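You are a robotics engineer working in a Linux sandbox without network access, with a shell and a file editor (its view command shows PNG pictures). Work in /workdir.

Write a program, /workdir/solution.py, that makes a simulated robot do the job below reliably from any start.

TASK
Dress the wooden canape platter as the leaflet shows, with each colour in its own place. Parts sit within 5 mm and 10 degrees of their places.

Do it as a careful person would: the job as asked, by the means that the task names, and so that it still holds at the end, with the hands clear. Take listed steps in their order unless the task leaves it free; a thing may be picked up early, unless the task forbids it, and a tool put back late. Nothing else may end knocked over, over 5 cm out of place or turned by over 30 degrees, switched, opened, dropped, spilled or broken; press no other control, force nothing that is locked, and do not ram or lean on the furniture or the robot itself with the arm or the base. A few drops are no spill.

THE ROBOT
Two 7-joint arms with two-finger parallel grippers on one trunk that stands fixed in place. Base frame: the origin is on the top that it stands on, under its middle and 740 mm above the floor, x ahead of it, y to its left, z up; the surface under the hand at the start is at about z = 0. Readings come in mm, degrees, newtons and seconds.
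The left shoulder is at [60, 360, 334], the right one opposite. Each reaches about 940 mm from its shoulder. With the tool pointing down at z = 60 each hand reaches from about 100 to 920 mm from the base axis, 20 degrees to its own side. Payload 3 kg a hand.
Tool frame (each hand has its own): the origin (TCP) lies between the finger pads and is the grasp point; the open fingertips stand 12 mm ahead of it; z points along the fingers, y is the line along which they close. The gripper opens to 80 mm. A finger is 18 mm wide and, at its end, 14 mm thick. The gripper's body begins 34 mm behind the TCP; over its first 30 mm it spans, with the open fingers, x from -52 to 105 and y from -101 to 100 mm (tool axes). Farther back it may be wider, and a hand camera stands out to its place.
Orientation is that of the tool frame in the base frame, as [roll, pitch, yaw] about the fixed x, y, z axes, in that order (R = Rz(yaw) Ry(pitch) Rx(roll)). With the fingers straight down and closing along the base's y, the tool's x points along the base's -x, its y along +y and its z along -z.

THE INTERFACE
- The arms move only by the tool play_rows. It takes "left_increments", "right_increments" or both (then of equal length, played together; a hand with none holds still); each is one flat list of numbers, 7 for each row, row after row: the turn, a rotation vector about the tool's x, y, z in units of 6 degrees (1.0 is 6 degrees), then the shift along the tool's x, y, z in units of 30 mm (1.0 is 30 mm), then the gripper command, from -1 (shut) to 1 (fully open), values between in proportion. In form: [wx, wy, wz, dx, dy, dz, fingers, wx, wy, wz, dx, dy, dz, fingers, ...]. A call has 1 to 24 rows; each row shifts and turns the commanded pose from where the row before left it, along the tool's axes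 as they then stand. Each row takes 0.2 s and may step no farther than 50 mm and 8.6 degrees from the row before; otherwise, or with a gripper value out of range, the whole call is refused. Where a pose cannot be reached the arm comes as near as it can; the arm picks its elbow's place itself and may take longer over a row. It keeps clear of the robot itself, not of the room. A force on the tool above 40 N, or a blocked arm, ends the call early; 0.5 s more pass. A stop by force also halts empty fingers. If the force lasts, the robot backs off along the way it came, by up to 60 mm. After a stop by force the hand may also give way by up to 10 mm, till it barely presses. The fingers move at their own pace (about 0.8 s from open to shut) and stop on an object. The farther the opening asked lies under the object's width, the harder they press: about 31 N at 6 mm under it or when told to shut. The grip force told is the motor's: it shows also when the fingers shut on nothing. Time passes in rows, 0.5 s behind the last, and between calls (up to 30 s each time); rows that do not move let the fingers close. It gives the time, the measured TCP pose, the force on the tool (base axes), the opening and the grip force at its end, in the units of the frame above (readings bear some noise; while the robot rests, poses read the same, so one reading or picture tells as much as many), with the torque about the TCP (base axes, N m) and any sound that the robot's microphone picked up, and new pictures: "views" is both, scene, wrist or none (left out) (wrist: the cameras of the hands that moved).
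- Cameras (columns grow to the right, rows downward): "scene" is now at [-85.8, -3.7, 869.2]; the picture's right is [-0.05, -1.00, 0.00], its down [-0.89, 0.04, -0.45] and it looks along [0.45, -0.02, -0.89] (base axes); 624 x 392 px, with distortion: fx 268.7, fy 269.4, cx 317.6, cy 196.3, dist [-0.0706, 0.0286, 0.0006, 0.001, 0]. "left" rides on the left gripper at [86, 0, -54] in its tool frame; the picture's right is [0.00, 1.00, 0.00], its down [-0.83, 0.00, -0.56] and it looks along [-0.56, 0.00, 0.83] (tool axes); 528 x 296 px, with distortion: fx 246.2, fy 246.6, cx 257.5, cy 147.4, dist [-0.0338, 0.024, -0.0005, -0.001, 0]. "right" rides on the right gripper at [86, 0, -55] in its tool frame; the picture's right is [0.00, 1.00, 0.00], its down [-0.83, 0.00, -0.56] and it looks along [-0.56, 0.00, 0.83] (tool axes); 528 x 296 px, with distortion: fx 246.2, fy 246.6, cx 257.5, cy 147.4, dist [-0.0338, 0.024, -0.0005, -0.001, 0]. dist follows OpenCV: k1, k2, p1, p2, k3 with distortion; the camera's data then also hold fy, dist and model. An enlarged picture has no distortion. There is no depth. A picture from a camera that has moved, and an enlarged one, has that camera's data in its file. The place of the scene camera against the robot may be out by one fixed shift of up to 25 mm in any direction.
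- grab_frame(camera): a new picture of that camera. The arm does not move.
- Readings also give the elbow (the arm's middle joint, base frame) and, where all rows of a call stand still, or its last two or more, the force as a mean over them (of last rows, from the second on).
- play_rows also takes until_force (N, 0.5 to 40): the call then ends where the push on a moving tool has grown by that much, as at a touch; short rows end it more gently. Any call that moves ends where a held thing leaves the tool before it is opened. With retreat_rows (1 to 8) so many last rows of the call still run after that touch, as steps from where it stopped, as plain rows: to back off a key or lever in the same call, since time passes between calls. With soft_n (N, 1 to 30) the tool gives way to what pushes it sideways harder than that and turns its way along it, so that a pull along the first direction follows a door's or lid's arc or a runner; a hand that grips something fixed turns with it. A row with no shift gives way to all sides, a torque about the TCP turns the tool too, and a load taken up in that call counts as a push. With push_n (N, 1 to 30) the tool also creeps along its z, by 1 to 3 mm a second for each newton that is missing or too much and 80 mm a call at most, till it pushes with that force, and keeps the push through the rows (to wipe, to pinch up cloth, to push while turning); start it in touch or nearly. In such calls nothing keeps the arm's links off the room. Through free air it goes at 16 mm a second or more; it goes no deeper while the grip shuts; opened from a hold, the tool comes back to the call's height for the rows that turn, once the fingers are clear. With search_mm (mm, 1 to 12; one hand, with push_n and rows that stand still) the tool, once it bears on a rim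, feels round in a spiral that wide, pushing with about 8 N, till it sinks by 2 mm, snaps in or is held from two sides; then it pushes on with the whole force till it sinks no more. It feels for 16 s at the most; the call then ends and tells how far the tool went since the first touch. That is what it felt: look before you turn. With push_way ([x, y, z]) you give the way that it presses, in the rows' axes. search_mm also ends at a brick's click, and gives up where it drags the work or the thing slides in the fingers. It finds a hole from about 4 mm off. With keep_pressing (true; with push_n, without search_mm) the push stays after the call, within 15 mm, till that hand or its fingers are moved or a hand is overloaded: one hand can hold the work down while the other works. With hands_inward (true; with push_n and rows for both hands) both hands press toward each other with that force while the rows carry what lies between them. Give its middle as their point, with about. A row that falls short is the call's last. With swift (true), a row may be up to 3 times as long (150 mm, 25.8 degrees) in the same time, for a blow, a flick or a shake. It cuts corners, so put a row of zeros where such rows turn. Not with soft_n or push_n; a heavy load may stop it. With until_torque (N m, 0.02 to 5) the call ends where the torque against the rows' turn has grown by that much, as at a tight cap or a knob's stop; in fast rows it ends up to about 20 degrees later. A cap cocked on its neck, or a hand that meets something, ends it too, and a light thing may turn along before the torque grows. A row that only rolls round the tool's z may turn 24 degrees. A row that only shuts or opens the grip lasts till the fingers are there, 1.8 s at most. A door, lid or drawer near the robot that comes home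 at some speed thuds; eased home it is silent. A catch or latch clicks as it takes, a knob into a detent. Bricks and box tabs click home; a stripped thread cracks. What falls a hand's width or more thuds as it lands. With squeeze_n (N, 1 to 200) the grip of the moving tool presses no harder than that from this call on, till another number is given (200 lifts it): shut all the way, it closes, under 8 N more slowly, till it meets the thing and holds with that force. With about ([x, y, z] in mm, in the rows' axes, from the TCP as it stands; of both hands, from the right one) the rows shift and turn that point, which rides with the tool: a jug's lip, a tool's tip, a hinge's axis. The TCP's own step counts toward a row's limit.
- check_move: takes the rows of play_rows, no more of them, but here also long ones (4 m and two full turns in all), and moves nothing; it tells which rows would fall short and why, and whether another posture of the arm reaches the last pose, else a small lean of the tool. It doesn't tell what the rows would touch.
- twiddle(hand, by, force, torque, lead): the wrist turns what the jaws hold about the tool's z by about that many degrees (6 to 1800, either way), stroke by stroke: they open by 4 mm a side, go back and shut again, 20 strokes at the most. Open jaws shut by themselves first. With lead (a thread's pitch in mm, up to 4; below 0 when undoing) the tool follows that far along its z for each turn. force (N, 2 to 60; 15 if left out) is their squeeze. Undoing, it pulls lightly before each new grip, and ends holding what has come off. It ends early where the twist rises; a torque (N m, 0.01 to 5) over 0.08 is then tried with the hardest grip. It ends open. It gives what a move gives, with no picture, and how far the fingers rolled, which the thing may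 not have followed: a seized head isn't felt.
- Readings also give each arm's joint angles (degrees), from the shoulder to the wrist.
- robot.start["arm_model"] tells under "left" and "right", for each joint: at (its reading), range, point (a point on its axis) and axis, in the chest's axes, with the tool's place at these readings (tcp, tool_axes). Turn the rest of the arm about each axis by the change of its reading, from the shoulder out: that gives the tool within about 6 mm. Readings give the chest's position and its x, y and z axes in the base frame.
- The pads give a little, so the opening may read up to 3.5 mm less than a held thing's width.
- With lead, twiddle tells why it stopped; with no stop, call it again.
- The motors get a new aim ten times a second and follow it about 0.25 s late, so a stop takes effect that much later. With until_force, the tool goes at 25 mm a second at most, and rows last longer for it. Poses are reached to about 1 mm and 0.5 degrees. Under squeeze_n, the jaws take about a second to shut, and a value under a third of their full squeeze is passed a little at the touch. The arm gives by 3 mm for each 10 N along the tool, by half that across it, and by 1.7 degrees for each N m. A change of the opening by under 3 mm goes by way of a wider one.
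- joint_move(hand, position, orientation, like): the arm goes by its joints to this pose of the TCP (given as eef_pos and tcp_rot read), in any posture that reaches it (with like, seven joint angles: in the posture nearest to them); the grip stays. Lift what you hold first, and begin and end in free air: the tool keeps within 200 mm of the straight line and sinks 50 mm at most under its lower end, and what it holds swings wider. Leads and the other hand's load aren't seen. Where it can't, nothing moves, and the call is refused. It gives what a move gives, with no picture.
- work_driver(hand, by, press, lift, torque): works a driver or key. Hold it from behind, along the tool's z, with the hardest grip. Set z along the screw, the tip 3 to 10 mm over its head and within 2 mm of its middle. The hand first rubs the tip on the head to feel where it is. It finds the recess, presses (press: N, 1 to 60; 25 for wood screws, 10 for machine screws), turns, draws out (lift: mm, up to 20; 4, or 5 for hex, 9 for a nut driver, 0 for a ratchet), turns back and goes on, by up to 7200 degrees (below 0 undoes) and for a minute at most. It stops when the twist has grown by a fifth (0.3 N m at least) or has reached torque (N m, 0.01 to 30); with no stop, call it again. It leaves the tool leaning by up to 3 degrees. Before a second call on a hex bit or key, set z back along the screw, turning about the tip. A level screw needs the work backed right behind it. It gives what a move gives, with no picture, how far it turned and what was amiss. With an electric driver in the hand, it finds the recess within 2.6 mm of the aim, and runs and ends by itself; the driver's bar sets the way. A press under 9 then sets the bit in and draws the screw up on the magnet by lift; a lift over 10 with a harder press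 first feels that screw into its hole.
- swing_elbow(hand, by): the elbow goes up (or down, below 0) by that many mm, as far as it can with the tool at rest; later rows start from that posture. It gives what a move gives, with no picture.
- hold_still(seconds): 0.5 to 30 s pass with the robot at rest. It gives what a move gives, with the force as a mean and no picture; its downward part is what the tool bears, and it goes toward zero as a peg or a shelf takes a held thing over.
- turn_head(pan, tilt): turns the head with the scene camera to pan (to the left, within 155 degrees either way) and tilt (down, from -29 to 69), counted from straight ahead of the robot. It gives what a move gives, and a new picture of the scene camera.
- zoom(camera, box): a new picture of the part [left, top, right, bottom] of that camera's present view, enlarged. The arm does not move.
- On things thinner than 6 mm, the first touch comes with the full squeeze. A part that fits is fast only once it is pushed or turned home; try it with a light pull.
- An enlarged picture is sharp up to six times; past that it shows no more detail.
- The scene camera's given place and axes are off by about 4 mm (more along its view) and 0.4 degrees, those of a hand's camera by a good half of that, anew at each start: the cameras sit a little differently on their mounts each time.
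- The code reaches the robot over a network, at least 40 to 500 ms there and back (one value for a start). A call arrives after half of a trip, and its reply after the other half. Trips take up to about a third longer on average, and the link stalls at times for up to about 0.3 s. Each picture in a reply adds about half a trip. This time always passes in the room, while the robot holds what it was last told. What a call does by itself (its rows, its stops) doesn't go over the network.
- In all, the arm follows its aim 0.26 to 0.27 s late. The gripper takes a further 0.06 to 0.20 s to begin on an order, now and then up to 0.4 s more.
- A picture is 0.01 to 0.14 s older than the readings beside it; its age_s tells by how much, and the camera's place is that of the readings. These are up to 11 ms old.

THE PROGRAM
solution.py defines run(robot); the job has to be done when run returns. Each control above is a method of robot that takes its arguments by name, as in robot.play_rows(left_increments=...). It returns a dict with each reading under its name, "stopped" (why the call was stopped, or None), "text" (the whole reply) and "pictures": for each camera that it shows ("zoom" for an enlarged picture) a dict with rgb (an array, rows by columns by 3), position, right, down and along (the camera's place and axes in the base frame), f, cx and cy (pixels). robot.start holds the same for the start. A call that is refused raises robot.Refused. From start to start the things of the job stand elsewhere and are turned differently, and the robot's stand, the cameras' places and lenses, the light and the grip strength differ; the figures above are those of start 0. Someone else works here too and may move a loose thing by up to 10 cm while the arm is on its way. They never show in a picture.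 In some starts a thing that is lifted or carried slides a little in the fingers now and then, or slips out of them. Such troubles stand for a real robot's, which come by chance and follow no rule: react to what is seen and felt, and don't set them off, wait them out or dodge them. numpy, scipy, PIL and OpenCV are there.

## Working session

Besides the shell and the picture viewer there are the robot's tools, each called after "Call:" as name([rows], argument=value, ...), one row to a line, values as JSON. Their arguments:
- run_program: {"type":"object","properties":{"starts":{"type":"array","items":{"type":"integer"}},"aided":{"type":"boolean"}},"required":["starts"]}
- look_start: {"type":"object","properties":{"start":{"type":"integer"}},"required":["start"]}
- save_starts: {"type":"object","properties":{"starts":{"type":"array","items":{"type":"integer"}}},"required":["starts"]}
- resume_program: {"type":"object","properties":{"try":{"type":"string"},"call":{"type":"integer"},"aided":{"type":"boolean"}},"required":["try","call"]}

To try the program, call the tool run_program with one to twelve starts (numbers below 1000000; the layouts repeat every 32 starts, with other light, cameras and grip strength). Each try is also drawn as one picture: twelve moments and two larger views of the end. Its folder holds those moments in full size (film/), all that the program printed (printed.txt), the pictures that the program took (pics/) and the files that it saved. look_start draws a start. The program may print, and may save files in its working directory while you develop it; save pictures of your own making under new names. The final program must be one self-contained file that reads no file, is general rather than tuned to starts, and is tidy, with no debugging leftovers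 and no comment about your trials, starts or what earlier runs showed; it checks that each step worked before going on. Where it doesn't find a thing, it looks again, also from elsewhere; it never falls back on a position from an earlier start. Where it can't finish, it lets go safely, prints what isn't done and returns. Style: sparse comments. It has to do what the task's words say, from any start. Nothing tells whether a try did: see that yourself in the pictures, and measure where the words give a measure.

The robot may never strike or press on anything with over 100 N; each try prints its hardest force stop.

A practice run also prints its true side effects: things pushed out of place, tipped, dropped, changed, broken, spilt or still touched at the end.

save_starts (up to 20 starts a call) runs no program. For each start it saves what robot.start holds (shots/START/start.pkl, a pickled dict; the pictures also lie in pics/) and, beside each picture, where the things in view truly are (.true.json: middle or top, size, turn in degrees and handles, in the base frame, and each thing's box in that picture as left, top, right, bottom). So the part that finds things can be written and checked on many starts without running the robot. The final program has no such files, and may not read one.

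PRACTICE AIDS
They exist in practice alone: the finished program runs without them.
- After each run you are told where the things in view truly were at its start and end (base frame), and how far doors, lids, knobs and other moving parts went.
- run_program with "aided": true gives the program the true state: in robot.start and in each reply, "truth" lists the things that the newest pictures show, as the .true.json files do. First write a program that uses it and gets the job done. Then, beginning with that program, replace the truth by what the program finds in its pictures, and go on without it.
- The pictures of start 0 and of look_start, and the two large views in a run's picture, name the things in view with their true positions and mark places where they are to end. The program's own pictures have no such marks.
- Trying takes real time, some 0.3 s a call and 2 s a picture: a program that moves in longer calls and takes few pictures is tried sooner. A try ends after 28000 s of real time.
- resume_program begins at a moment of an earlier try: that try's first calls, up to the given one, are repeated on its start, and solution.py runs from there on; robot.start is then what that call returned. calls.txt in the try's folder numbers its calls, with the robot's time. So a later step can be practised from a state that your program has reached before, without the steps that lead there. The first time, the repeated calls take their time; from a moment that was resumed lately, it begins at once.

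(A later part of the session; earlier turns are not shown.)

Call:
run_program(starts=[833,837,842,847,853,856,861,862], aided=true)

```text
start 833: the program ran to its end; ended at 877 s after 400 calls; force stops 0; side effects: none; picture: runs/053_start833/film.png
truly, at the start (base frame, mm): canape platter middle [390.0, 0.0, 24.0], turned -90.0 degrees; tart shell middle [255.0, 93.0, 8.0], turned 141.0 degrees; beetroot cup middle [221.0, -60.0, 11.0], turned 83.0 degrees; mozzarella pearl middle [118.0, -206.0, 11.0], turned 178.0 degrees; salmon cone middle [528.0, 75.0, 11.0], turned -168.0 degrees; tart shell middle [349.0, 304.0, 12.0], turned -56.0 degrees; cucumber cup middle [373.0, -385.0, 11.0], turned -6.0 degrees; cherry tomato middle [287.0, -115.0, 11.0], turned 42.0 degrees; avocado cone middle [526.0, 370.0, 11.0], turned -24.0 degrees; tart shell middle [98.0, 198.0, 8.0], turned 86.0 degrees; beetroot cup middle [192.0, -182.0, 11.0], turned -173.0 degrees; mozzarella pearl middle [487.0, -372.0, 11.0], turned -154.0 degrees; avocado cone middle [511.0, -27.0, 11.0], turned -27.0 degrees; tart shell middle [335.0, 393.0, 8.0], turned 34.0 degrees; cucumber cup middle [376.0, -232.0, 15.0], turned -173.0 degrees; cherry tomato middle [658.0, -226.0, 11.0], turned 72.0 degrees
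truly, at the end (base frame, mm): canape platter middle [390.0, 0.0, 24.0], turned -90.0 degrees; tart shell middle [361.0, 35.0, 23.0], turned 129.0 degrees; beetroot cup middle [361.0, -33.0, 30.0], turned 74.0 degrees; mozzarella pearl middle [361.0, -32.0, 47.0], turned 159.0 degrees; salmon cone middle [223.0, -12.0, 11.0], turned 152.0 degrees; tart shell middle [361.0, -35.0, 23.0], turned -67.0 degrees; cucumber cup middle [373.0, -385.0, 11.0], turned -6.0 degrees; cherry tomato middle [360.0, 36.0, 47.0], turned 60.0 degrees; avocado cone middle [283.0, -126.0, 11.0], turned 12.0 degrees; tart shell middle [98.0, 198.0, 8.0], turned 86.0 degrees; beetroot cup middle [192.0, -182.0, 11.0], turned -173.0 degrees; mozzarella pearl middle [487.0, -372.0, 11.0], turned -154.0 degrees; avocado cone middle [435.0, 36.0, 67.0], turned -70.0 degrees; tart shell middle [335.0, 393.0, 8.0], turned 34.0 degrees; cucumber cup middle [360.0, 35.0, 30.0], turned -156.0 degrees; cherry tomato middle [658.0, -226.0, 11.0], turned 72.0 degrees
scenario cone
the tomato has left its place
the mozzarella has left its place
time cap drops left 0

start 837: the program ran to its end; ended at 805 s after 363 calls; force stops 0; side effects: none; picture: runs/053_start837/film.png
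truly, at the start (base frame, mm): canape platter middle [390.0, 0.0, 24.0], turned -90.0 degrees; tart shell middle [420.0, 404.0, 8.0], turned -97.0 degrees; beetroot cup middle [476.0, -292.0, 15.0], turned 133.0 degrees; mozzarella pearl middle [501.0, -21.0, 11.0], turned 80.0 degrees; salmon cone middle [506.0, 352.0, 11.0], turned -177.0 degrees; tart shell middle [153.0, 143.0, 8.0], turned -110.0 degrees; cucumber cup middle [194.0, -265.0, 11.0], turned 165.0 degrees; cherry tomato middle [172.0, -16.0, 11.0], turned -32.0 degrees; avocado cone middle [623.0, 269.0, 11.0], turned 147.0 degrees; tart shell middle [118.0, 252.0, 8.0], turned -96.0 degrees; beetroot cup middle [380.0, -420.0, 11.0], turned 134.0 degrees; mozzarella pearl middle [528.0, -66.0, 11.0], turned -18.0 degrees; avocado cone middle [537.0, 151.0, 11.0], turned -61.0 degrees; tart shell middle [271.0, 13.0, 8.0], turned 153.0 degrees; cucumber cup middle [525.0, 49.0, 11.0], turned 59.0 degrees; cherry tomato middle [249.0, -134.0, 11.0], turned 10.0 degrees
truly, at the end (base frame, mm): canape platter middle [390.0, 0.0, 24.0], turned -90.0 degrees; tart shell middle [420.0, 404.0, 8.0], turned -97.0 degrees; beetroot cup middle [357.0, -36.0, 30.0], turned -164.0 degrees; mozzarella pearl middle [358.0, -36.0, 47.0], turned 105.0 degrees; salmon cone middle [506.0, 352.0, 11.0], turned -177.0 degrees; tart shell middle [358.0, -36.0, 23.0], turned -139.0 degrees; cucumber cup middle [194.0, -265.0, 11.0], turned 165.0 degrees; cherry tomato middle [235.0, 38.0, 11.0], turned -29.0 degrees; avocado cone middle [404.0, 40.0, 31.0], turned 165.0 degrees; tart shell middle [118.0, 252.0, 8.0], turned -96.0 degrees; beetroot cup middle [380.0, -420.0, 11.0], turned 134.0 degrees; mozzarella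 pearl middle [528.0, -66.0, 11.0], turned -18.0 degrees; avocado cone middle [379.0, -120.0, 38.0], turned 78.0 degrees; tart shell middle [359.0, 37.0, 23.0], turned 143.0 degrees; cucumber cup middle [361.0, 35.0, 30.0], turned 83.0 degrees; cherry tomato middle [360.0, 36.0, 47.0], turned -23.0 degrees
scenario cone
the tomato is no longer where it was
the mozzarella has left its place
the beetroot has left its place
no hand can take up the avocado
no hand can take up the avocado
time cap drops left 0

start 842: the program ran to its end; ended at 942 s after 454 calls; force stops 0; side effects: none; picture: runs/053_start842/film.png
truly, at the start (base frame, mm): canape platter middle [386.0, 7.0, 24.0], turned -90.0 degrees; tart shell middle [247.0, 95.0, 8.0], turned -123.0 degrees; beetroot cup middle [283.0, -307.0, 15.0], turned 41.0 degrees; mozzarella pearl middle [373.0, -431.0, 11.0], turned -28.0 degrees; salmon cone middle [648.0, 280.0, 11.0], turned 134.0 degrees; tart shell middle [149.0, 215.0, 8.0], turned 29.0 degrees; cucumber cup middle [253.0, -104.0, 11.0], turned -98.0 degrees; cherry tomato middle [185.0, -202.0, 11.0], turned 15.0 degrees; avocado cone middle [550.0, 382.0, 11.0], turned 163.0 degrees; tart shell middle [437.0, 373.0, 8.0], turned -2.0 degrees; beetroot cup middle [239.0, 5.0, 11.0], turned -158.0 degrees; mozzarella pearl middle [368.0, -374.0, 11.0], turned 23.0 degrees; avocado cone middle [547.0, 180.0, 11.0], turned -46.0 degrees; tart shell middle [515.0, 68.0, 8.0], turned -98.0 degrees; cucumber cup middle [335.0, -203.0, 15.0], turned 40.0 degrees; cherry tomato middle [458.0, -414.0, 11.0], turned 82.0 degrees
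truly, at the end (base frame, mm): canape platter middle [375.0, -6.0, 24.0], turned -83.0 degrees; tart shell middle [166.0, 127.0, 8.0], turned -101.0 degrees; beetroot cup middle [283.0, -307.0, 15.0], turned 41.0 degrees; mozzarella pearl middle [373.0, -431.0, 11.0], turned -28.0 degrees; salmon cone middle [648.0, 280.0, 11.0], turned 134.0 degrees; tart shell middle [350.0, -47.0, 23.0], turned 102.0 degrees; cucumber cup middle [253.0, -104.0, 11.0], turned -98.0 degrees; cherry tomato middle [185.0, -202.0, 11.0], turned 15.0 degrees; avocado cone middle [550.0, 382.0, 11.0], turned 163.0 degrees; tart shell middle [339.0, 26.0, 23.0], turned -155.0 degrees; beetroot cup middle [239.0, 5.0, 11.0], turned -158.0 degrees; mozzarella pearl middle [368.0, -374.0, 11.0], turned 23.0 degrees; avocado cone middle [547.0, 180.0, 11.0], turned -46.0 degrees; tart shell middle [359.0, -118.0, 23.0], turned 42.0 degrees; cucumber cup middle [335.0, -203.0, 15.0], turned 40.0 degrees; cherry tomato middle [458.0, -414.0, 11.0], turned 82.0 degrees
scenario nest
the tart is no longer where it was
the tart was not caught
the tart has left its place
the tart has left its place
the tart was not caught
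the tart has left its place
the tart has left its place
the tart has left its place
time cap drops left 0

start 847: the program ran to its end; ended at 814 s after 359 calls; force stops 0; side effects: none; picture: runs/053_start847/film.png
truly, at the start (base frame, mm): canape platter middle [390.0, 0.0, 24.0], turned -90.0 degrees; tart shell middle [231.0, 135.0, 8.0], turned 73.0 degrees; beetroot cup middle [587.0, -354.0, 11.0], turned -107.0 degrees; mozzarella pearl middle [326.0, -415.0, 11.0], turned -140.0 degrees; salmon cone middle [514.0, 157.0, 11.0], turned -111.0 degrees; tart shell middle [198.0, -44.0, 8.0], turned -165.0 degrees; cucumber cup middle [282.0, 61.0, 11.0], turned 126.0 degrees; cherry tomato middle [614.0, -261.0, 11.0], turned 60.0 degrees; avocado cone middle [505.0, 63.0, 11.0], turned 148.0 degrees; tart shell middle [231.0, 245.0, 12.0], turned -87.0 degrees; beetroot cup middle [358.0, -289.0, 15.0], turned -46.0 degrees; mozzarella pearl middle [532.0, -78.0, 11.0], turned -105.0 degrees; avocado cone middle [681.0, 300.0, 11.0], turned -170.0 degrees; tart shell middle [607.0, 300.0, 8.0], turned 158.0 degrees; cucumber cup middle [172.0, -209.0, 11.0], turned -20.0 degrees; cherry tomato middle [531.0, -23.0, 11.0], turned -89.0 degrees
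truly, at the end (base frame, mm): canape platter middle [390.0, 0.0, 24.0], turned -90.0 degrees; tart shell middle [339.0, 65.0, 28.0], turned 44.0 degrees; beetroot cup middle [587.0, -354.0, 11.0], turned -107.0 degrees; mozzarella pearl middle [326.0, -415.0, 11.0], turned -140.0 degrees; salmon cone middle [514.0, 157.0, 11.0], turned -111.0 degrees; tart shell middle [360.0, -35.0, 23.0], turned -172.0 degrees; cucumber cup middle [339.0, 68.0, 35.0], turned 104.0 degrees; cherry tomato middle [614.0, -261.0, 11.0], turned 60.0 degrees; avocado cone middle [369.0, 41.0, 30.0], turned -48.0 degrees; tart shell middle [231.0, 245.0, 12.0], turned -87.0 degrees; beetroot cup middle [359.0, -38.0, 30.0], turned 15.0 degrees; mozzarella pearl middle [360.0, -38.0, 47.0], turned -38.0 degrees; avocado cone middle [373.0, 205.0, 11.0], turned -33.0 degrees; tart shell middle [607.0, 300.0, 8.0], turned 158.0 degrees; cucumber cup middle [172.0, -209.0, 11.0], turned -20.0 degrees; cherry tomato middle [338.0, 69.0, 52.0], turned -44.0 degrees
scenario cone
the tomato has left its place
no hand can take up the avocado
the avocado is no longer where it was
no hand can take up the avocado
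no hand can take up the avocado
the fingers do not get down to the avocado
the tomato has left its place
the cucumber has left its place
the tart has left its place
the fingers do not get down to the avocado
time cap drops left 1

start 853: the program ran to its end; ended at 542 s after 298 calls; force stops 0; side effects: none; picture: runs/053_start853/film.png
truly, at the start (base frame, mm): canape platter middle [390.0, 0.0, 24.0], turned -90.0 degrees; tart shell middle [98.0, 78.0, 8.0], turned -22.0 degrees; beetroot cup middle [222.0, -164.0, 11.0], turned 86.0 degrees; mozzarella pearl middle [270.0, -41.0, 11.0], turned 60.0 degrees; salmon cone middle [686.0, 309.0, 11.0], turned -69.0 degrees; tart shell middle [381.0, 256.0, 12.0], turned 100.0 degrees; cucumber cup middle [296.0, -291.0, 15.0], turned -164.0 degrees; cherry tomato middle [193.0, -336.0, 11.0], turned 165.0 degrees; avocado cone middle [272.0, 131.0, 11.0], turned -99.0 degrees; tart shell middle [195.0, 5.0, 8.0], turned -22.0 degrees; beetroot cup middle [244.0, -241.0, 11.0], turned 29.0 degrees; mozzarella pearl middle [367.0, -286.0, 15.0], turned 92.0 degrees; avocado cone middle [472.0, 343.0, 11.0], turned -134.0 degrees; tart shell middle [508.0, 125.0, 8.0], turned 133.0 degrees; cucumber cup middle [281.0, 66.0, 11.0], turned -137.0 degrees; cherry tomato middle [532.0, -402.0, 11.0], turned -20.0 degrees
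truly, at the end (base frame, mm): canape platter middle [387.0, -1.0, 24.0], turned -88.0 degrees; tart shell middle [357.0, -38.0, 23.0], turned -76.0 degrees; beetroot cup middle [222.0, -164.0, 11.0], turned 86.0 degrees; mozzarella pearl middle [270.0, -41.0, 11.0], turned 60.0 degrees; salmon cone middle [686.0, 309.0, 11.0], turned -69.0 degrees; tart shell middle [353.0, 105.0, 23.0], turned 97.0 degrees; cucumber cup middle [296.0, -291.0, 15.0], turned -164.0 degrees; cherry tomato middle [193.0, -336.0, 11.0], turned 165.0 degrees; avocado cone middle [269.0, 130.0, 11.0], turned -100.0 degrees; tart shell middle [356.0, 34.0, 23.0], turned -41.0 degrees; beetroot cup middle [244.0, -241.0, 11.0], turned 29.0 degrees; mozzarella pearl middle [367.0, -286.0, 15.0], turned 92.0 degrees; avocado cone middle [472.0, 343.0, 11.0], turned -134.0 degrees; tart shell middle [360.0, -112.0, 23.0], turned 129.0 degrees; cucumber cup middle [281.0, 66.0, 11.0], turned -137.0 degrees; cherry tomato middle [532.0, -402.0, 11.0], turned -20.0 degrees
scenario nest
the tart is no longer where it was
the tart is no longer where it was
the tart was not caught
the tart has left its place
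finished drops left 0

start 856: the program ran to its end; ended at 840 s after 335 calls; force stops 0; side effects: none; picture: runs/053_start856/film.png
truly, at the start (base frame, mm): canape platter middle [263.0, -6.0, 24.0], turned 166.0 degrees; tart shell middle [277.0, 399.0, 8.0], turned -172.0 degrees; beetroot cup middle [487.0, -272.0, 15.0], turned -24.0 degrees; mozzarella pearl middle [340.0, -413.0, 11.0], turned 137.0 degrees; salmon cone middle [489.0, 175.0, 11.0], turned 82.0 degrees; tart shell middle [293.0, 261.0, 12.0], turned -155.0 degrees; cucumber cup middle [651.0, -298.0, 11.0], turned -171.0 degrees; cherry tomato middle [514.0, -117.0, 11.0], turned -131.0 degrees; avocado cone middle [491.0, 86.0, 11.0], turned 34.0 degrees; tart shell middle [145.0, 211.0, 8.0], turned 120.0 degrees; beetroot cup middle [411.0, -275.0, 15.0], turned -111.0 degrees; mozzarella pearl middle [275.0, -377.0, 11.0], turned 34.0 degrees; avocado cone middle [531.0, -9.0, 11.0], turned -15.0 degrees; tart shell middle [413.0, 152.0, 8.0], turned -178.0 degrees; cucumber cup middle [436.0, -383.0, 11.0], turned 36.0 degrees; cherry tomato middle [203.0, -259.0, 11.0], turned 98.0 degrees
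truly, at the end (base frame, mm): canape platter middle [263.0, -6.0, 24.0], turned 166.0 degrees; tart shell middle [277.0, 399.0, 8.0], turned -172.0 degrees; beetroot cup middle [487.0, -272.0, 15.0], turned -24.0 degrees; mozzarella pearl middle [340.0, -413.0, 11.0], turned 137.0 degrees; salmon cone middle [489.0, 175.0, 11.0], turned 82.0 degrees; tart shell middle [293.0, 261.0, 12.0], turned -155.0 degrees; cucumber cup middle [651.0, -298.0, 11.0], turned -171.0 degrees; cherry tomato middle [305.0, 17.0, 47.0], turned -89.0 degrees; avocado cone middle [477.0, 84.0, 11.0], turned 139.0 degrees; tart shell middle [236.0, 33.0, 23.0], turned 159.0 degrees; beetroot cup middle [236.0, 36.0, 30.0], turned -22.0 degrees; mozzarella pearl middle [211.0, -172.0, 11.0], turned 118.0 degrees; avocado cone middle [271.0, -14.0, 31.0], turned 30.0 degrees; tart shell middle [304.0, 15.0, 23.0], turned -178.0 degrees; cucumber cup middle [304.0, 17.0, 30.0], turned 114.0 degrees; cherry tomato middle [203.0, -259.0, 11.0], turned 98.0 degrees
scenario cone
the mozzarella has left its place
no hand can take up the avocado
the mozzarella has left its place
the beetroot has left its place
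time cap drops left 0

start 861: the program ran to its end; ended at 856 s after 474 calls; force stops 0; side effects: none; picture: runs/053_start861/film.png
truly, at the start (base frame, mm): canape platter middle [380.0, -11.0, 24.0], turned -90.0 degrees; tart shell middle [217.0, 138.0, 8.0], turned -89.0 degrees; beetroot cup middle [215.0, 10.0, 11.0], turned -15.0 degrees; mozzarella pearl middle [186.0, -275.0, 11.0], turned -71.0 degrees; salmon cone middle [563.0, 375.0, 11.0], turned 85.0 degrees; tart shell middle [122.0, 182.0, 8.0], turned 63.0 degrees; cucumber cup middle [218.0, -108.0, 11.0], turned 62.0 degrees; cherry tomato middle [415.0, -420.0, 11.0], turned 91.0 degrees; avocado cone middle [307.0, 393.0, 15.0], turned 132.0 degrees; tart shell middle [263.0, 245.0, 12.0], turned -78.0 degrees; beetroot cup middle [139.0, -121.0, 11.0], turned 80.0 degrees; mozzarella pearl middle [632.0, -264.0, 11.0], turned -37.0 degrees; avocado cone middle [413.0, 391.0, 16.0], turned 150.0 degrees; tart shell middle [268.0, 326.0, 12.0], turned 175.0 degrees; cucumber cup middle [488.0, -52.0, 11.0], turned 108.0 degrees; cherry tomato middle [493.0, -387.0, 11.0], turned 12.0 degrees
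truly, at the end (base frame, mm): canape platter middle [371.0, -25.0, 24.0], turned -84.0 degrees; tart shell middle [358.0, -124.0, 35.0], turned 99.0 degrees; beetroot cup middle [215.0, 10.0, 11.0], turned -15.0 degrees; mozzarella pearl middle [186.0, -275.0, 11.0], turned -71.0 degrees; salmon cone middle [563.0, 375.0, 11.0], turned 85.0 degrees; tart shell middle [338.0, 7.0, 23.0], turned 123.0 degrees; cucumber cup middle [218.0, -108.0, 11.0], turned 62.0 degrees; cherry tomato middle [415.0, -420.0, 11.0], turned 91.0 degrees; avocado cone middle [307.0, 393.0, 15.0], turned 132.0 degrees; tart shell middle [346.0, -65.0, 23.0], turned -127.0 degrees; beetroot cup middle [139.0, -121.0, 11.0], turned 80.0 degrees; mozzarella pearl middle [632.0, -264.0, 11.0], turned -37.0 degrees; avocado cone middle [413.0, 391.0, 16.0], turned 150.0 degrees; tart shell middle [353.0, -133.0, 38.0], turned -1.0 degrees; cucumber cup middle [488.0, -52.0, 11.0], turned 108.0 degrees; cherry tomato middle [493.0, -387.0, 11.0], turned 12.0 degrees
scenario nest
the tart was not caught
the tart has gone from its place
the tart has left its place
the tart has left its place
the tart was not caught
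the tart has left its place
the tart has left its place
the tart has gone from its place
no tart is to be found
no tart is to be found
no tart is to be found
the tart was not caught
time cap drops left 0

start 862: the program ran to its end; ended at 408 s after 189 calls; force stops 0; side effects: none; picture: runs/053_start862/film.png
truly, at the start (base frame, mm): canape platter middle [390.0, 0.0, 24.0], turned -90.0 degrees; tart shell middle [193.0, -83.0, 8.0], turned -61.0 degrees; beetroot cup middle [275.0, -15.0, 11.0], turned -167.0 degrees; mozzarella pearl middle [286.0, -426.0, 11.0], turned -43.0 degrees; salmon cone middle [207.0, 97.0, 11.0], turned 154.0 degrees; tart shell middle [255.0, 410.0, 8.0], turned -91.0 degrees; cucumber cup middle [344.0, -300.0, 15.0], turned 51.0 degrees; cherry tomato middle [534.0, -138.0, 11.0], turned 10.0 degrees; avocado cone middle [650.0, 291.0, 11.0], turned -85.0 degrees; tart shell middle [567.0, 358.0, 8.0], turned 131.0 degrees; beetroot cup middle [281.0, -149.0, 11.0], turned 46.0 degrees; mozzarella pearl middle [166.0, -161.0, 11.0], turned -135.0 degrees; avocado cone middle [498.0, 86.0, 11.0], turned -167.0 degrees; tart shell middle [510.0, 0.0, 8.0], turned 51.0 degrees; cucumber cup middle [615.0, -253.0, 11.0], turned -75.0 degrees; cherry tomato middle [544.0, -78.0, 11.0], turned 94.0 degrees
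truly, at the end (base frame, mm): canape platter middle [390.0, 0.0, 24.0], turned -90.0 degrees; tart shell middle [360.0, 36.0, 23.0], turned -80.0 degrees; beetroot cup middle [275.0, -15.0, 11.0], turned -167.0 degrees; mozzarella pearl middle [286.0, -426.0, 11.0], turned -43.0 degrees; salmon cone middle [207.0, 97.0, 11.0], turned 154.0 degrees; tart shell middle [360.0, -108.0, 23.0], turned -69.0 degrees; cucumber cup middle [344.0, -300.0, 15.0], turned 51.0 degrees; cherry tomato middle [534.0, -138.0, 11.0], turned 10.0 degrees; avocado cone middle [650.0, 291.0, 11.0], turned -85.0 degrees; tart shell middle [359.0, -37.0, 23.0], turned 11.0 degrees; beetroot cup middle [281.0, -149.0, 11.0], turned 46.0 degrees; mozzarella pearl middle [166.0, -161.0, 11.0], turned -135.0 degrees; avocado cone middle [498.0, 86.0, 11.0], turned -167.0 degrees; tart shell middle [360.0, 108.0, 23.0], turned 89.0 degrees; cucumber cup middle [615.0, -253.0, 11.0], turned -75.0 degrees; cherry tomato middle [544.0, -78.0, 11.0], turned 94.0 degrees
scenario nest
finished drops left 0
```

```bash
cd /workdir && ls runs | tail -12 && cat build.sh && wc -l src/*.py
```

```text
052_start820
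052_start823
052_start826
052_start827
053_start833
053_start837
053_start842
053_start847
053_start853
053_start856
053_start861
053_start862
#!/bin/sh
cd /workdir
if [ "$1" = dev ]; then cat src/[a-z]_*.py > solution.py; else cat src/[a-y]_*.py | grep -v '^ *note(' > solution.py; fi
python -m py_compile solution.py && wc -l solution.py
    68 src/a_head.py
   136 src/b_things.py
    92 src/c_arm.py
   190 src/d_view.py
   170 src/e_find.py
   162 src/f_parts.py
   158 src/g_world.py
   131 src/h_plan.py
   245 src/h_q_grasp.py
   134 src/i_hand.py
   128 src/j_job.py
   374 src/k_work.py
    76 src/z_dev.py
  2064 total
```

```bash
cd /workdir && grep -E "DROP|PRINT|cross|nested|way up|shut" runs/053_start842/log.txt | cut -c1-220 | head -80
```

```text
[37s v6] PRINT scenario nest
[64s v8] shut 47.5
[106s v12] shut 48.1
[152s v16] shut 48.4
[190s v20] PRINT the tart is no longer where it was
[201s v22] way up tart True err [-0.3  0.2 -0.4] true tilt 0 yaw -3.0
[221s v23] shut 47.8
[227s v23] DROP tart [359.2 121.   73.6]
[234s v23] PRINT the tart slipped out of the fingers
[269s v31] nested [-0.4  1.7 11.3] [ -6.9 -22.5  97.2] 0.8 err [-0.6 -0.2 -1.5] true tilt 22 yaw -51.0
[273s v32] way up tart True err [-0.6 -1.  -1.7] true tilt 22 yaw -51.0
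[295s v33] shut 6.0
[299s v33] PRINT the tart was not caught
[308s v35] way up tart True err [-0.  -0.2  0.7] true tilt 0 yaw 84.0
[328s v36] shut 49.1
[334s v36] DROP tart [344.9 116.4  77.2]
[341s v36] PRINT the tart slipped out of the fingers
[359s v41] PRINT the tart has left its place
[370s v45] way up tart True err [-0.1 -0.1  1.3] true tilt 0 yaw -41.0
[390s v46] shut 48.8
[418s v50] cross tart [342.8 112.3  41.2] [  9.7 -17.8  97.9] 1.0 [(array([342.6, 111.2,  28.4]), array([  0. ,  -0.1, 100. ]))] [7.7] err [-1.2 -0.7 -1.8] true tilt 15 yaw 106.0
[418s v50] way up tart True err [-1.2 -0.7 -1.8] true tilt 15 yaw 106.0
[439s v51] shut 47.8
[445s v51] DROP tart [343.1 113.6  85.7]
[452s v51] PRINT the tart slipped out of the fingers
[469s v56] PRINT the tart has left its place
[488s v61] cross tart [342.7 109.7  41.8] [-16.3 -22.5  96.1] 1.0 [(array([339.3, 106.9,  25.3]), array([  -0.,    0., -100.]))] [0.] err [-0.3 -0.3 -1.2] true tilt 22 yaw 110.0
[488s v61] way up tart True err [-0.3 -0.3 -1.2] true tilt 22 yaw 110.0
[509s v62] shut 49.0
[557s v70] nested [-2.5 -1.1  8.2] [ 6.6  7.6 99.5] 0.7333333333333333 err [-1.2 -0.1 -0.5] true tilt 0 yaw -71.0
[564s v72] cross tart [340.3 112.1  38.7] [ -8.  -39.9 -91.4] 1.0 [(array([341.3, 107.6,  31.5]), array([ 6.6,  7.6, 99.5]))] [100.] err [-1.7  4.1  7.7] true tilt 0 yaw -71.0
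[564s v72] way up tart True err [-0.7 -0.4  0.5] true tilt 0 yaw -71.0
[587s v73] shut 4.1
[591s v73] PRINT the tart was not caught
[604s v76] cross tart [350.4 -46.7  23.3] [  1.3   2.2 100. ] 1.0 [(array([348.8, -46.8,  25.3]), array([   0. ,    0.4, -100. ]))] [6.2] err [-0.6 -0.7  0.3] true tilt 0 yaw -51.0
[604s v76] way up tart True err [-0.6 -0.7  0.3] true tilt 0 yaw -51.0
[625s v77] shut 48.4
[672s v84] PRINT the tart has left its place
[683s v87] cross tart [326.1  92.8  34.7] [ 28.1  44.  -85.3] 0.77 [(array([328.7,  98.9,  24.9]), array([ -0.1,  -0. , 100. ]))] [41.7] err [-4.9 -2.2  3.7] true tilt 0 yaw -75.0
[683s v87] way up tart True err [ 0.1 -1.   1.3] true tilt 0 yaw 120.0
[703s v88] shut 49.1
[732s v93] PRINT the tart has left its place
[743s v96] cross tart [327.   86.9  26.7] [42.5 74.9 50.8] 1.0 [(array([327.9,  90.3,  36.2]), array([ 28.1,  44. , -85.3]))] [62.5] err [-4.  -8.1  3.7] true tilt 0 yaw -135.0
[785s v98] cross tart [336.3  96.3  69.1] [ 58.8 -77.9  21.7] 0.25 [(array([327.6,  89.1,  27.6]), array([45.1, 72.1, 52.7]))] [0.] err [ 4.3  0.3 38.1] true tilt 0 yaw -89.0
[826s v100] cross tart [325.1  96.   38.5] [ 35.3  24.2 -90.4] 0.93 [(array([325.9,  91.7,  28.3]), array([46.5, 71.6, 52.2]))] [26.8] err [-5.9 -2.   7.5] true tilt 1 yaw -101.0
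[826s v100] way up tart False err [-5.9 -2.   7.5] true tilt 1 yaw -101.0
[849s v101] shut 48.3
[886s v102] way up tart True err [ 0.6 -0.3 -0.4] true tilt 0 yaw -111.0
[904s v103] shut 48.3
[933s v108] PRINT the tart has left its place
[935s v109] PRINT time cap drops left 0
[942s v109] PRINT Not done: the platter lacks tart, salmon, avocado, avocado, salmon.
```

```bash
cd /workdir && ./build.sh && cat src/a_head.py src/b_things.py src/c_arm.py src/d_view.py
```

```text
1968 solution.py
"""Dress the canape platter as its leaflet shows. Units: mm, degrees, newtons; base frame."""
from contextlib import suppress
from copy import copy
from dataclasses import dataclass, field, replace

import cv2
import numpy as np
from scipy import ndimage
from scipy.sparse.csgraph import dijkstra
from scipy.spatial.transform import Rotation

UP = np.array([0.0, 0.0, 1.0])
DOWN = np.diag([-1.0, 1.0, -1.0])
FAR = 1e4


def turn(axis, degrees):
    return Rotation.from_euler(axis, degrees, degrees=True).as_matrix()


def length(v):
    return np.sqrt((v * v).sum(-1))


def unit(v):
    return v / np.maximum(length(v), 1e-9)[..., None]


def heading(degrees):
    return np.array([np.cos(np.radians(degrees)), np.sin(np.radians(degrees)), 0.0])


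def angle(a, b):
    return np.degrees(np.arccos(np.clip(a @ b, -1, 1)))


def swing(a, b):
    """The shortest turn that takes the direction a to b."""
    axis = np.cross(a, b if abs(a @ b) < 1 - 1e-10 else [0.6, 0.8, 0])
    return Rotation.from_rotvec(unit(axis) * angle(a, b), degrees=True).as_matrix()


def ring(count):
    angles = np.arange(count) * 2 * np.pi / count
    return np.stack([np.cos(angles), np.sin(angles), 0 * angles], 1)


def lattice(*axes):
    return np.stack(np.meshgrid(*axes, indexing="ij"), -1).reshape(-1, len(axes)).astype(float)


def balls(xs, ys, zs, radius):
    centres = lattice(xs, ys, zs)
    return np.c_[centres, np.full(len(centres), radius)]


def carried(points, p, R):
    """Where points of the tool lie at each of its poses."""
    return np.einsum("nij,kj->nki", R, points) + p[:, None]


def ramp(value, low, high):
    return np.clip((value - low) / (high - low), 0, 1)


def outside(excess):
    """Signed distance to a box, from the excess over each of its pairs of faces."""
    return length(np.maximum(excess, 0)) + np.minimum(excess.max(-1), 0)


# ---------------------------------------------------------------- the things

SHAPE = {"tart": "tart", "beetroot": "cup", "cucumber": "cup", "mozzarella": "ball", "tomato": "ball",
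         "salmon": "cone", "avocado": "cone"}

# Rows of (height, radius) from foot to top.
PROFILE = {
    "tart": np.array([(0, 19.1), (14.5, 24.6)]),
    "cup": np.array([(0, 14.4), (21, 14.4)]),
    "ball": np.array([(10.5 - 11.3 * np.cos(a), 11.3 * np.sin(a)) for a in np.linspace(0.42, 3.0, 8)]),
    "cone": np.array([(0, 2.6), (67, 15.6), (80, 12), (90, 1)]),
}

# The platter's own frame: x along it, y toward its ridge.
COLUMNS = (-108, -36, 36, 108)
RECESS, HOLE, DECK, RIDGE = -30, 44, 20, 48

# The leaflet's steps in their order: the row, the height of the parts' feet and of the rim
# that they sit in, and what goes in each column.
STEPS = [(RECESS, 15, 20, ("tart", "tart", "tart", "tart")),
         (RECESS, 19, 30, ("beetroot", "cucumber", "beetroot", "cucumber")),
         (RECESS, 36, 40, ("mozzarella", "tomato", "mozzarella", "tomato")),
         (HOLE, 22, 49, ("salmon", "avocado", "avocado", "salmon"))]


def on_platter(platter, local):
    return np.asarray(local, float) @ turn("z", platter[2]).T + [platter[0], platter[1], 0]


@dataclass(eq=False)
class Part:
    kind: str
    foot: np.ndarray
    axis: np.ndarray = field(default_factory=UP.copy)
    hidden_under: float = -FAR
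    score: float = 0.0
    seen_from: float = FAR

    @property
    def shape(self):
        return SHAPE[self.kind]

    @property
    def profile(self):
        return PROFILE[self.shape]

    @property
    def middle(self):
        return self.foot + self.axis * self.profile[-1, 0] / 2

    @property
    def width(self):
        return 2 * self.profile[:, 1].max()

    @property
    def lying(self):
        return self.axis[2] < 0.8

    @property
    def on_side(self):
        return abs(self.axis[2]) < 0.8

    @property
    def rolls(self):
        return self.shape == "ball" or self.on_side

    @property
    def bottom(self):
        heights, radii = self.profile.T
        return (self.foot[2] + heights * self.axis[2] - radii * length(self.axis[:2])).min()

    def moved(self, R, shift):
        return Part(self.kind, R @ self.foot + shift, R @ self.axis)

    def reversed(self):
        return replace(self, foot=2 * self.middle - self.foot, axis=-self.axis)

    def distance(self, points):
        heights, radii = self.profile.T
        along = (points - self.foot) @ self.axis
        across = length(points - self.foot - along[..., None] * self.axis)
        ends = np.maximum(heights[0] - along, along - heights[-1])
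        return outside(np.stack([across - np.interp(along, heights, radii), ends], -1))

    def balls(self):
        """The part's bulk as rows of (x, y, z, radius)."""
        if self.shape == "tart":
            local = np.c_[17 * ring(8) + [0, 0, 8], np.full(8, 8)]
        elif self.shape == "cone":
            local = np.array([(0, 0, h, 2.6 + 0.19 * h) for h in (3, 11, 21, 34, 50, 70)])
        else:
            local = np.array([(0, 0, 11, self.width / 2)])
        return np.c_[local[:, :3] @ swing(UP, self.axis).T + self.foot, local[:, 3]]


@dataclass(eq=False)
class Slot:
    kind: str
    local: tuple
    rim: float
    filled: bool = False


class Block:
    """The space between pairs of faces; the columns of axes are their normals."""

    def __init__(self, low, high, origin=(0, 0, 0), axes=np.eye(3)):
        self.low, self.high, self.origin, self.axes = np.array(low), np.array(high), np.array(origin), axes

    def distance(self, points):
        local = (points - self.origin) @ self.axes
        return outside(np.maximum(self.low - local, local - self.high))


class Column:
    def __init__(self, x, y, radius, top):
        self.at, self.radius, self.top = np.array([x, y]), radius, top

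    def distance(self, points):
        return outside(np.stack([length(points[..., :2] - self.at) - self.radius, points[..., 2] - self.top], -1))


LEAFLET_HALF, LEAFLET_SLOPE = 211, np.array([np.sin(np.radians(25)), 0, np.cos(np.radians(25))])


def leaflet_block(leaflet):
    """A leaflet with its supports; leaflet is (x, y, yaw) of the middle of its foot."""
    faces = np.stack([np.cross([0, 1, 0], LEAFLET_SLOPE), [0, 1, 0], UP], 1)
    return Block([0, -LEAFLET_HALF, -FAR], [FAR, LEAFLET_HALF, 270], [*leaflet[:2], 0], turn("z", leaflet[2]) @ faces)


def platter_blocks(platter):
    place = [*platter[:2], 0], turn("z", platter[2])
    return [Block([-150, -70, -FAR], [150, 70, DECK], *place), Block([-140, 26, -FAR], [140, 62, RIDGE], *place)]

# ---------------------------------------------------------------- the arm's shape and reach

# The gripper without its fingers, as balls (x, y, z, radius) in the tool frame.
PALM = np.vstack([
    balls([-10, 10], np.linspace(-91, 91, 13), [-45], 11),
    balls([0], np.linspace(-80, 80, 7), [-62, -95], 27),
    balls([-20, 20], [-40, 0, 40], [-60], 13),
    balls([-43], [-10, 10], [-53, -75], 11),
    balls([91], [-5, 5], [-58], 14), balls([83], [0], [-65], 17), balls([55], [0], [-78], 12),
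    balls([0], [-75, 75], [-128], 27),
    balls([0], [0], [-130, -165], 46),
])


def fingers(opening):
    one = np.vstack([balls([-5.5, 0, 5.5], [3.5, 11], [8.5, 2, -4], 3.6),
                     balls([-5.5, 5.5], [16], [-13], 5), balls([-6, 6], [21.5], [-21, -29], 5.5),
                     balls([-6, 6], [12], [-29], 5.5)])
    one[:, 1] += opening / 2
    return np.vstack([one, one * [1, -1, 1, 1]])


class Arm:
    """Kinematics of one arm for many postures at once; joint angles in degrees."""

    def __init__(self, start, name):
        model, chest = start["arm_model"][name], np.array(start["chest position"])
        self.name, self.at = name, np.array(model["at"])
        self.low, self.high = np.array(model["range"]).T
        self.points, self.axes = np.array(model["point"]) + chest, unit(np.array(model["axis"]))
        self.tcp, self.tool = np.array(model["tcp"]) + chest, np.array(model["tool_axes"]).T
        self.cross = np.array([np.cross(np.eye(3), a) for a in self.axes])
        shoulder, _, upper, elbow, wrist, _, flange = self.points
        a, self.side = self.axes, np.sign(shoulder[1])
        fore, plate = a[4] * np.sign((wrist - elbow) @ a[4]), -self.side * a[5]
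        links = [(1, shoulder + s * a[1], 62) for s in (-68, 0, 68)]
        links += [(2, shoulder + s * (upper - shoulder), 64) for s in (0.3, 0.55, 0.8)]
        links += [(3, elbow + s * a[3], 60) for s in (-55, 0, 55)]
        links += [(4, wrist - s * fore, 60) for s in (350, 300, 240, 180)]
        links += [(4, wrist - s * fore + t * plate, 50) for s, t in ((120, 65), (60, 80), (0, 80))]
        links += [(5, wrist, 56), (5, flange - 100 * self.tool[:, 2], 50), (5, flange - 145 * self.tool[:, 2], 48)]
        self.link = np.array([k for k, _, _ in links])
        self.centres = np.array([c for _, c, _ in links])
        self.radii = np.array([r for _, _, r in links], float)

    def chain(self, q):
        """Rotation and shift of every link, from where it lay at the model's reading."""
        angle = np.radians(np.atleast_2d(q) - self.at)[:, :, None, None]
        own = np.eye(3) + np.sin(angle) * self.cross + (1 - np.cos(angle)) * (self.cross @ self.cross)
        R, t = np.empty_like(own), np.empty(own.shape[:3])
        last_R, last_t = np.eye(3), np.zeros(3)
        for k, point in enumerate(self.points):
            R[:, k] = last_R @ own[:, k]
            t[:, k] = last_t + last_R @ point - R[:, k] @ point
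            last_R, last_t = R[:, k], t[:, k]
        return R, t

    def pose(self, q):
        R, t = self.chain(q)
        return R[:, 6] @ self.tcp + t[:, 6], R[:, 6] @ self.tool

    def body(self, q):
        R, t = self.chain(q)
        return np.einsum("nkij,kj->nki", R[:, self.link], self.centres) + t[:, self.link]

    def own_room(self, body, hand, radii):
        """How far the hand's balls and the wrist stay from the links above them."""
        def gap(centres, sizes, count):
            apart = length(centres[:, :, None] - body[:, None, :count]) - sizes[:, None] - self.radii[:count]
            return apart.min((1, 2))
        return np.minimum(gap(hand, radii, 13), gap(body[:, 13:], self.radii[13:], 6))

    def solve(self, p, R, q, rounds=30, ease=0.0):
        """Postures near q for the tool poses (p, R), and which of them reach theirs."""
        q = np.array(q, float)
        for i in range(rounds + 1):
            links, shifts = self.chain(q)
            tcp = links[:, 6] @ self.tcp + shifts[:, 6]
            miss = Rotation.from_matrix(R @ (links[:, 6] @ self.tool).transpose(0, 2, 1)).as_rotvec()
            error = np.c_[(p - tcp) / 300, miss]
            if i == rounds:
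                return q, np.abs(error).max(1) < 0.003
            axes = np.einsum("nkij,kj->nki", links, self.axes)
            points = np.einsum("nkij,kj->nki", links, self.points) + shifts
            J = np.concatenate([np.cross(axes, tcp[:, None] - points) / 300, axes], 2).transpose(0, 2, 1)
            push = np.exp((self.low - q) / 15) - np.exp((q - self.high) / 15)
            push = push * (ease if i < rounds - 5 else 0.0)
            wanted = (error - np.einsum("nij,nj->ni", J, push))[:, :, None]
            step = push + np.einsum("nij,ni->nj", J, np.linalg.solve(J @ J.transpose(0, 2, 1) + 1e-3 * np.eye(6), wanted)[:, :, 0])
            step *= np.minimum(1, 0.5 / np.maximum(np.abs(step).max(1, keepdims=True), 1e-9))
            q = np.clip(q + np.degrees(step), self.low, self.high)


# ---------------------------------------------------------------- pictures

def tints(rgb):
    """Red less green, green less blue, and brightness; shade changes the first two little."""
    r, g, b = np.moveaxis(rgb.astype(np.float32), -1, 0)
    return np.stack([r - g, g - b, (r + g + b) / 3], -1)


def table_tint(rgb, guess=None):
    """The table's colour in this picture: the commonest one near the guess."""
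    colours = cv2.blur(tints(rgb), (3, 3))[::2, ::2].reshape(-1, 3)
    a, b, light = colours.T
    if guess is None:
        usable = (light > 65) & (light < 190)
        guess = np.median(colours[usable & (a > 5) & (b > 0.8 * a) & (a + b > np.percentile((a + b)[usable], 55))], 0)
    for radius in (14, 12, 10):
        near = (light > 55) & (light < 190) & (np.hypot(a - guess[0], b - guess[1]) < radius)
        if near.mean() > 0.03:
            guess = np.median(colours[near], 0)
    return guess


# Colours as they differ from the table's: hue, its tolerance, and the least and greatest strength.
COLOUR = {"tart": (60, 28, 16, FAR), "avocado": (124, 16, 28, FAR), "cucumber": (160, 22, 20, FAR),
          "salmon": (-4, 17, 27, 66), "tomato": (-10, 16, 62, FAR), "beetroot": (-56, 34, 38, FAR),
          "mozzarella": (218, 24, 10, 28), "table": (0, FAR, 0, 10)}


def likeness(kind, colour):
    """How well each colour fits a kind of thing, from 0 to 1."""
    hue, tolerance, least, most = COLOUR[kind]
    a, b, light = np.moveaxis(colour, -1, 0)
    strength, off = np.hypot(a, b), np.abs((np.degrees(np.arctan2(b, a)) - hue + 180) % 360 - 180)
    like = ramp(off, tolerance + 4, tolerance - 4) * ramp(strength, 1.12 * most, 0.88 * most)
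    like *= ramp(strength, 0.8 * least - 1, 1.2 * least)
    return like * ramp(light, 35, 55) if kind in ("table", "mozzarella", "salmon") else like


def outshines(light, other):
    return ramp(light / (other + 1.0), 1.25, 1.45)


def read(image, pixels):
    """Values between pixel centres; zero outside the picture."""
    flat = pixels.reshape(-1, 2).astype(np.float32)
    rows = np.resize(flat, (len(flat) // 1024 + 1, 1024, 2))
    values = cv2.remap(image, rows, None, cv2.INTER_LINEAR).reshape(-1, *image.shape[2:])
    return values[:len(flat)].reshape(pixels.shape[:-1] + image.shape[2:])


class View:
    """A hand camera's picture. tool and mount are (position, axes): of the tool, and of the camera on it."""

    def __init__(self, picture, tool, opening, mount, tint):
        self.focal = np.array([picture["f"], picture.get("fy", picture["f"])])
        self.middle = np.array([picture["cx"], picture["cy"]])
        self.lens = picture.get("dist", np.zeros(5))
        self.tool, self.opening = tool, opening
        self.position, self.axes = tool[0] + tool[1] @ mount[0], tool[1] @ mount[1]
        self.tint = table_tint(picture["rgb"], tint)
        self.raw = cv2.GaussianBlur(tints(picture["rgb"]), (0, 0), 0.6)
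        self.colour, light = self.raw.copy(), self.raw[..., 2:]
        self.colour[..., :2] -= self.tint[:2] * (1 - np.exp(-light / 25))
        self.colour[..., :2] *= 120 / (np.minimum(light, 110) + 30)
        self.open = np.ones(self.colour.shape[:2], np.float32)
        for finger in np.split(fingers(opening), 2):
            pad = finger[:, 2] > -6
            for piece in (finger[pad], finger[~pad | (np.abs(finger[:, 1]) > opening / 2 + 8)]):
                self.hide(np.c_[piece[:, :3] @ tool[1].T + tool[0], piece[:, 3]])
        self.unmasked = self.open.copy()

    def project(self, points):
        local = (points - self.position) @ self.axes
        depth = np.maximum(local[..., 2], 1e-3)
        x, y = np.clip(local[..., 0] / depth, -20, 20), np.clip(local[..., 1] / depth, -20, 20)
        k1, k2, p1, p2, k3 = self.lens
        r = np.minimum(x * x + y * y, 1.7)
        grow = 1 + r * (k1 + r * (k2 + r * k3))
        bent = [x * grow + 2 * p1 * x * y + p2 * (r + 2 * x * x), y * grow + p1 * (r + 2 * y * y) + 2 * p2 * x * y]
        return np.stack(bent, -1) * self.focal + self.middle

    def hide(self, solid):
        """Mark what lies behind the hull of these balls as out of sight."""
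        solid = solid[(solid[:, :3] - self.position) @ self.axes[:, 2] > 1.2 * solid[:, 3] + 20]
        if len(solid):
            ray = unit(solid[:, :3] - self.position)
            across = unit(np.cross(ray, self.axes[:, 0]))
            rims = ring(10)[:, :2] @ np.stack([across, np.cross(ray, across)], 1) * (solid[:, 3, None, None] + 1.5)
            pixels = self.project(solid[:, None, :3] + rims).reshape(-1, 2)
            cv2.fillConvexPoly(self.open, cv2.convexHull(pixels.round().astype(np.int32)), 0)

    def without(self, parts):
        view = copy(self)
        view.open = self.open.copy()
        for part in parts:
            view.hide(part.balls() + [0, 0, 0, 1])
        return view

    def at(self, image, points):
        return read(image, self.project(points))

    def sees(self, points):
        return self.at(self.open, points) > 0.99

    def like(self, kind):
        light = self.colour[..., 2] / np.float32(self.tint[2])
        if kind == "dark":
            return ramp(light, 0.72, 0.55) * (1 - 0.5 * self.like("table"))
        if kind == "paper":
            return ramp(light, 0.9, 1.1) * (1 - self.like("table"))
        if kind == "shaded table":
            tone = (self.raw[..., 0] + 1j * self.raw[..., 1]) / complex(*self.tint[:2]) * (self.tint[2] + 25) / (self.raw[..., 2] + 25)
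            return ramp(tone.real, 0.85, 1.05) * ramp(np.abs(np.angle(tone)), 0.45, 0.35) * ramp(light, 1.05, 0.9)
        if kind == "mozzarella on steel":  # it is a little yellower than the tray around it
            yellow = np.clip(4 * self.colour[..., 1] + 200, 0, 255)
            return self.like("mozzarella") * ramp(yellow - cv2.medianBlur(yellow.astype(np.uint8), 41), 6, 16)
        if kind == "mozzarella in shade":  # it takes on the table's colour, but is brighter than the table around it
            around = cv2.medianBlur(self.raw[..., 2].astype(np.uint8), 41)
            return np.maximum(self.like("mozzarella"), self.like("table")) * outshines(self.raw[..., 2], around)
        return likeness(kind, self.colour)


def find_edges(view, points, tangents, inward, span, kind):
    """Search across a model's outline for the picture's edge: its pixel, normal and strength.

    inward holds points on the side of the edge that has the colour of kind, or is the darker one.
    """
    pixels = view.project(points)
    normals = unit(view.project(points + 0.5 * tangents) - pixels)[:, ::-1] * [1, -1]
    normals *= np.sign(((pixels - view.project(inward)) * normals).sum(1))[:, None]
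    steps = np.arange(-span - 3, span + 3.01, 0.5)
    lines = pixels[:, None] + steps[:, None] * normals[:, None]
    colour, raw = read(view.colour, lines), read(view.raw, lines)
    slope = ndimage.gaussian_filter1d(raw, 1.2, axis=1, order=1) * 2
    if kind == "dark":
        strength = 60 * slope[..., 2] / (colour[..., 2] + 20)
    elif kind == "table":  # it is warmer than paper, in light or shade
        strength = -200 * ndimage.gaussian_filter1d((raw[..., 0] + raw[..., 1]) / (raw[..., 2] + 5), 2, axis=1, order=1)
    else:
        like, pale = likeness(kind, colour), kind == "mozzarella"
        if SHAPE[kind] == "cone":
            like = np.maximum(like, likeness("tart", colour))
        inner, outer = np.maximum(np.roll(like, 3, 1), np.roll(like, 5, 1)), np.roll(like, -4, 1)
        wood, light = likeness("table", colour), colour[..., 2]
        if kind == "tart":  # the glare of a tray fades pastry to the table's colour
            inner = np.maximum(inner, 0.6 * np.roll(wood, 4, 1) * (1 - np.roll(wood, -4, 1)))
        if pale:
            inner = np.maximum(inner, np.roll(wood, 4, 1) * outshines(np.roll(light, 4, 1), np.roll(light, -4, 1)))
        strength = length(slope * [1, 1, 1 if pale else 0.2]) * inner * (1 - (0.8 if pale else 0.9) * outer)
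        if pale:  # against steel, the edge is where the yellow falls off
            strength -= 4 * inner * outer * ndimage.gaussian_filter1d(colour[..., 1], 1.2, axis=1, order=1)
    strength *= read(view.open, lines) > 0.99
    peak = (strength * (1 - 0.4 * (steps / (span + 2)) ** 2))[:, 6:-6].argmax(1) + 6
    before, best, after = (strength[np.arange(len(peak)), peak + k] for k in (-1, 0, 1))
    shift = np.clip(0.5 * (before - after) / np.minimum(before + after - 2 * best, -1e-6), -1, 1)
    return pixels + (steps[peak] + 0.5 * shift)[:, None] * normals, normals, best


def fit_outline(views, outline, start, slack, spans):
    """Fit a model to edges. Gives its numbers and, for each view, the share of its outline that was met.

    outline(numbers, view) lists pieces (points, tangents, inward points, kind), with zero tangents
    where the outline is not to be seen. slack is how far each number is expected to stray from start;
    spans are the widths of the search, in pixels.
    """
    start, slack = np.array(start, float), np.array(slack, float)
    x, each = np.zeros(len(start)), np.eye(len(start))

    def pieces(x):
        return [(k, *piece) for k, view in enumerate(views) for piece in outline(start + x * slack, view)]

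    def misses(model):
        return ((np.concatenate([views[k].project(points) for k, points, *_ in model]) - pixels) * normals).sum(1)

    for span in spans:
        model = pieces(x)
        found = [(*find_edges(views[k], points, tangents, inward, span, kind), tangents.any(1),
                  views[k].sees(points), np.full(len(points), k)) for k, points, tangents, inward, kind in model]
        pixels, normals, strength, facing, seen, owner = (np.concatenate(column) for column in zip(*found))
        good = facing & seen & (strength > 2.5)
        miss = misses(model)
        slopes = np.stack([misses(pieces(x + 0.01 * way)) - miss for way in each], 1) / 0.01
        for soft in np.geomspace(span, 0.3 + 0.12 * span, 6):
            weighted = slopes.T * good / (1 + (miss / soft) ** 2)
            step = -np.linalg.solve(weighted @ slopes + each, weighted @ miss + x)
            x, miss = x + step, miss + slopes @ step
    met, in_sight, whole = (np.bincount(owner, mask) for mask in (good & (np.abs(miss) < 0.65 * span), facing & seen, facing))
    return start + x * slack, met / np.maximum(in_sight, 0.3 * whole + 1)
```

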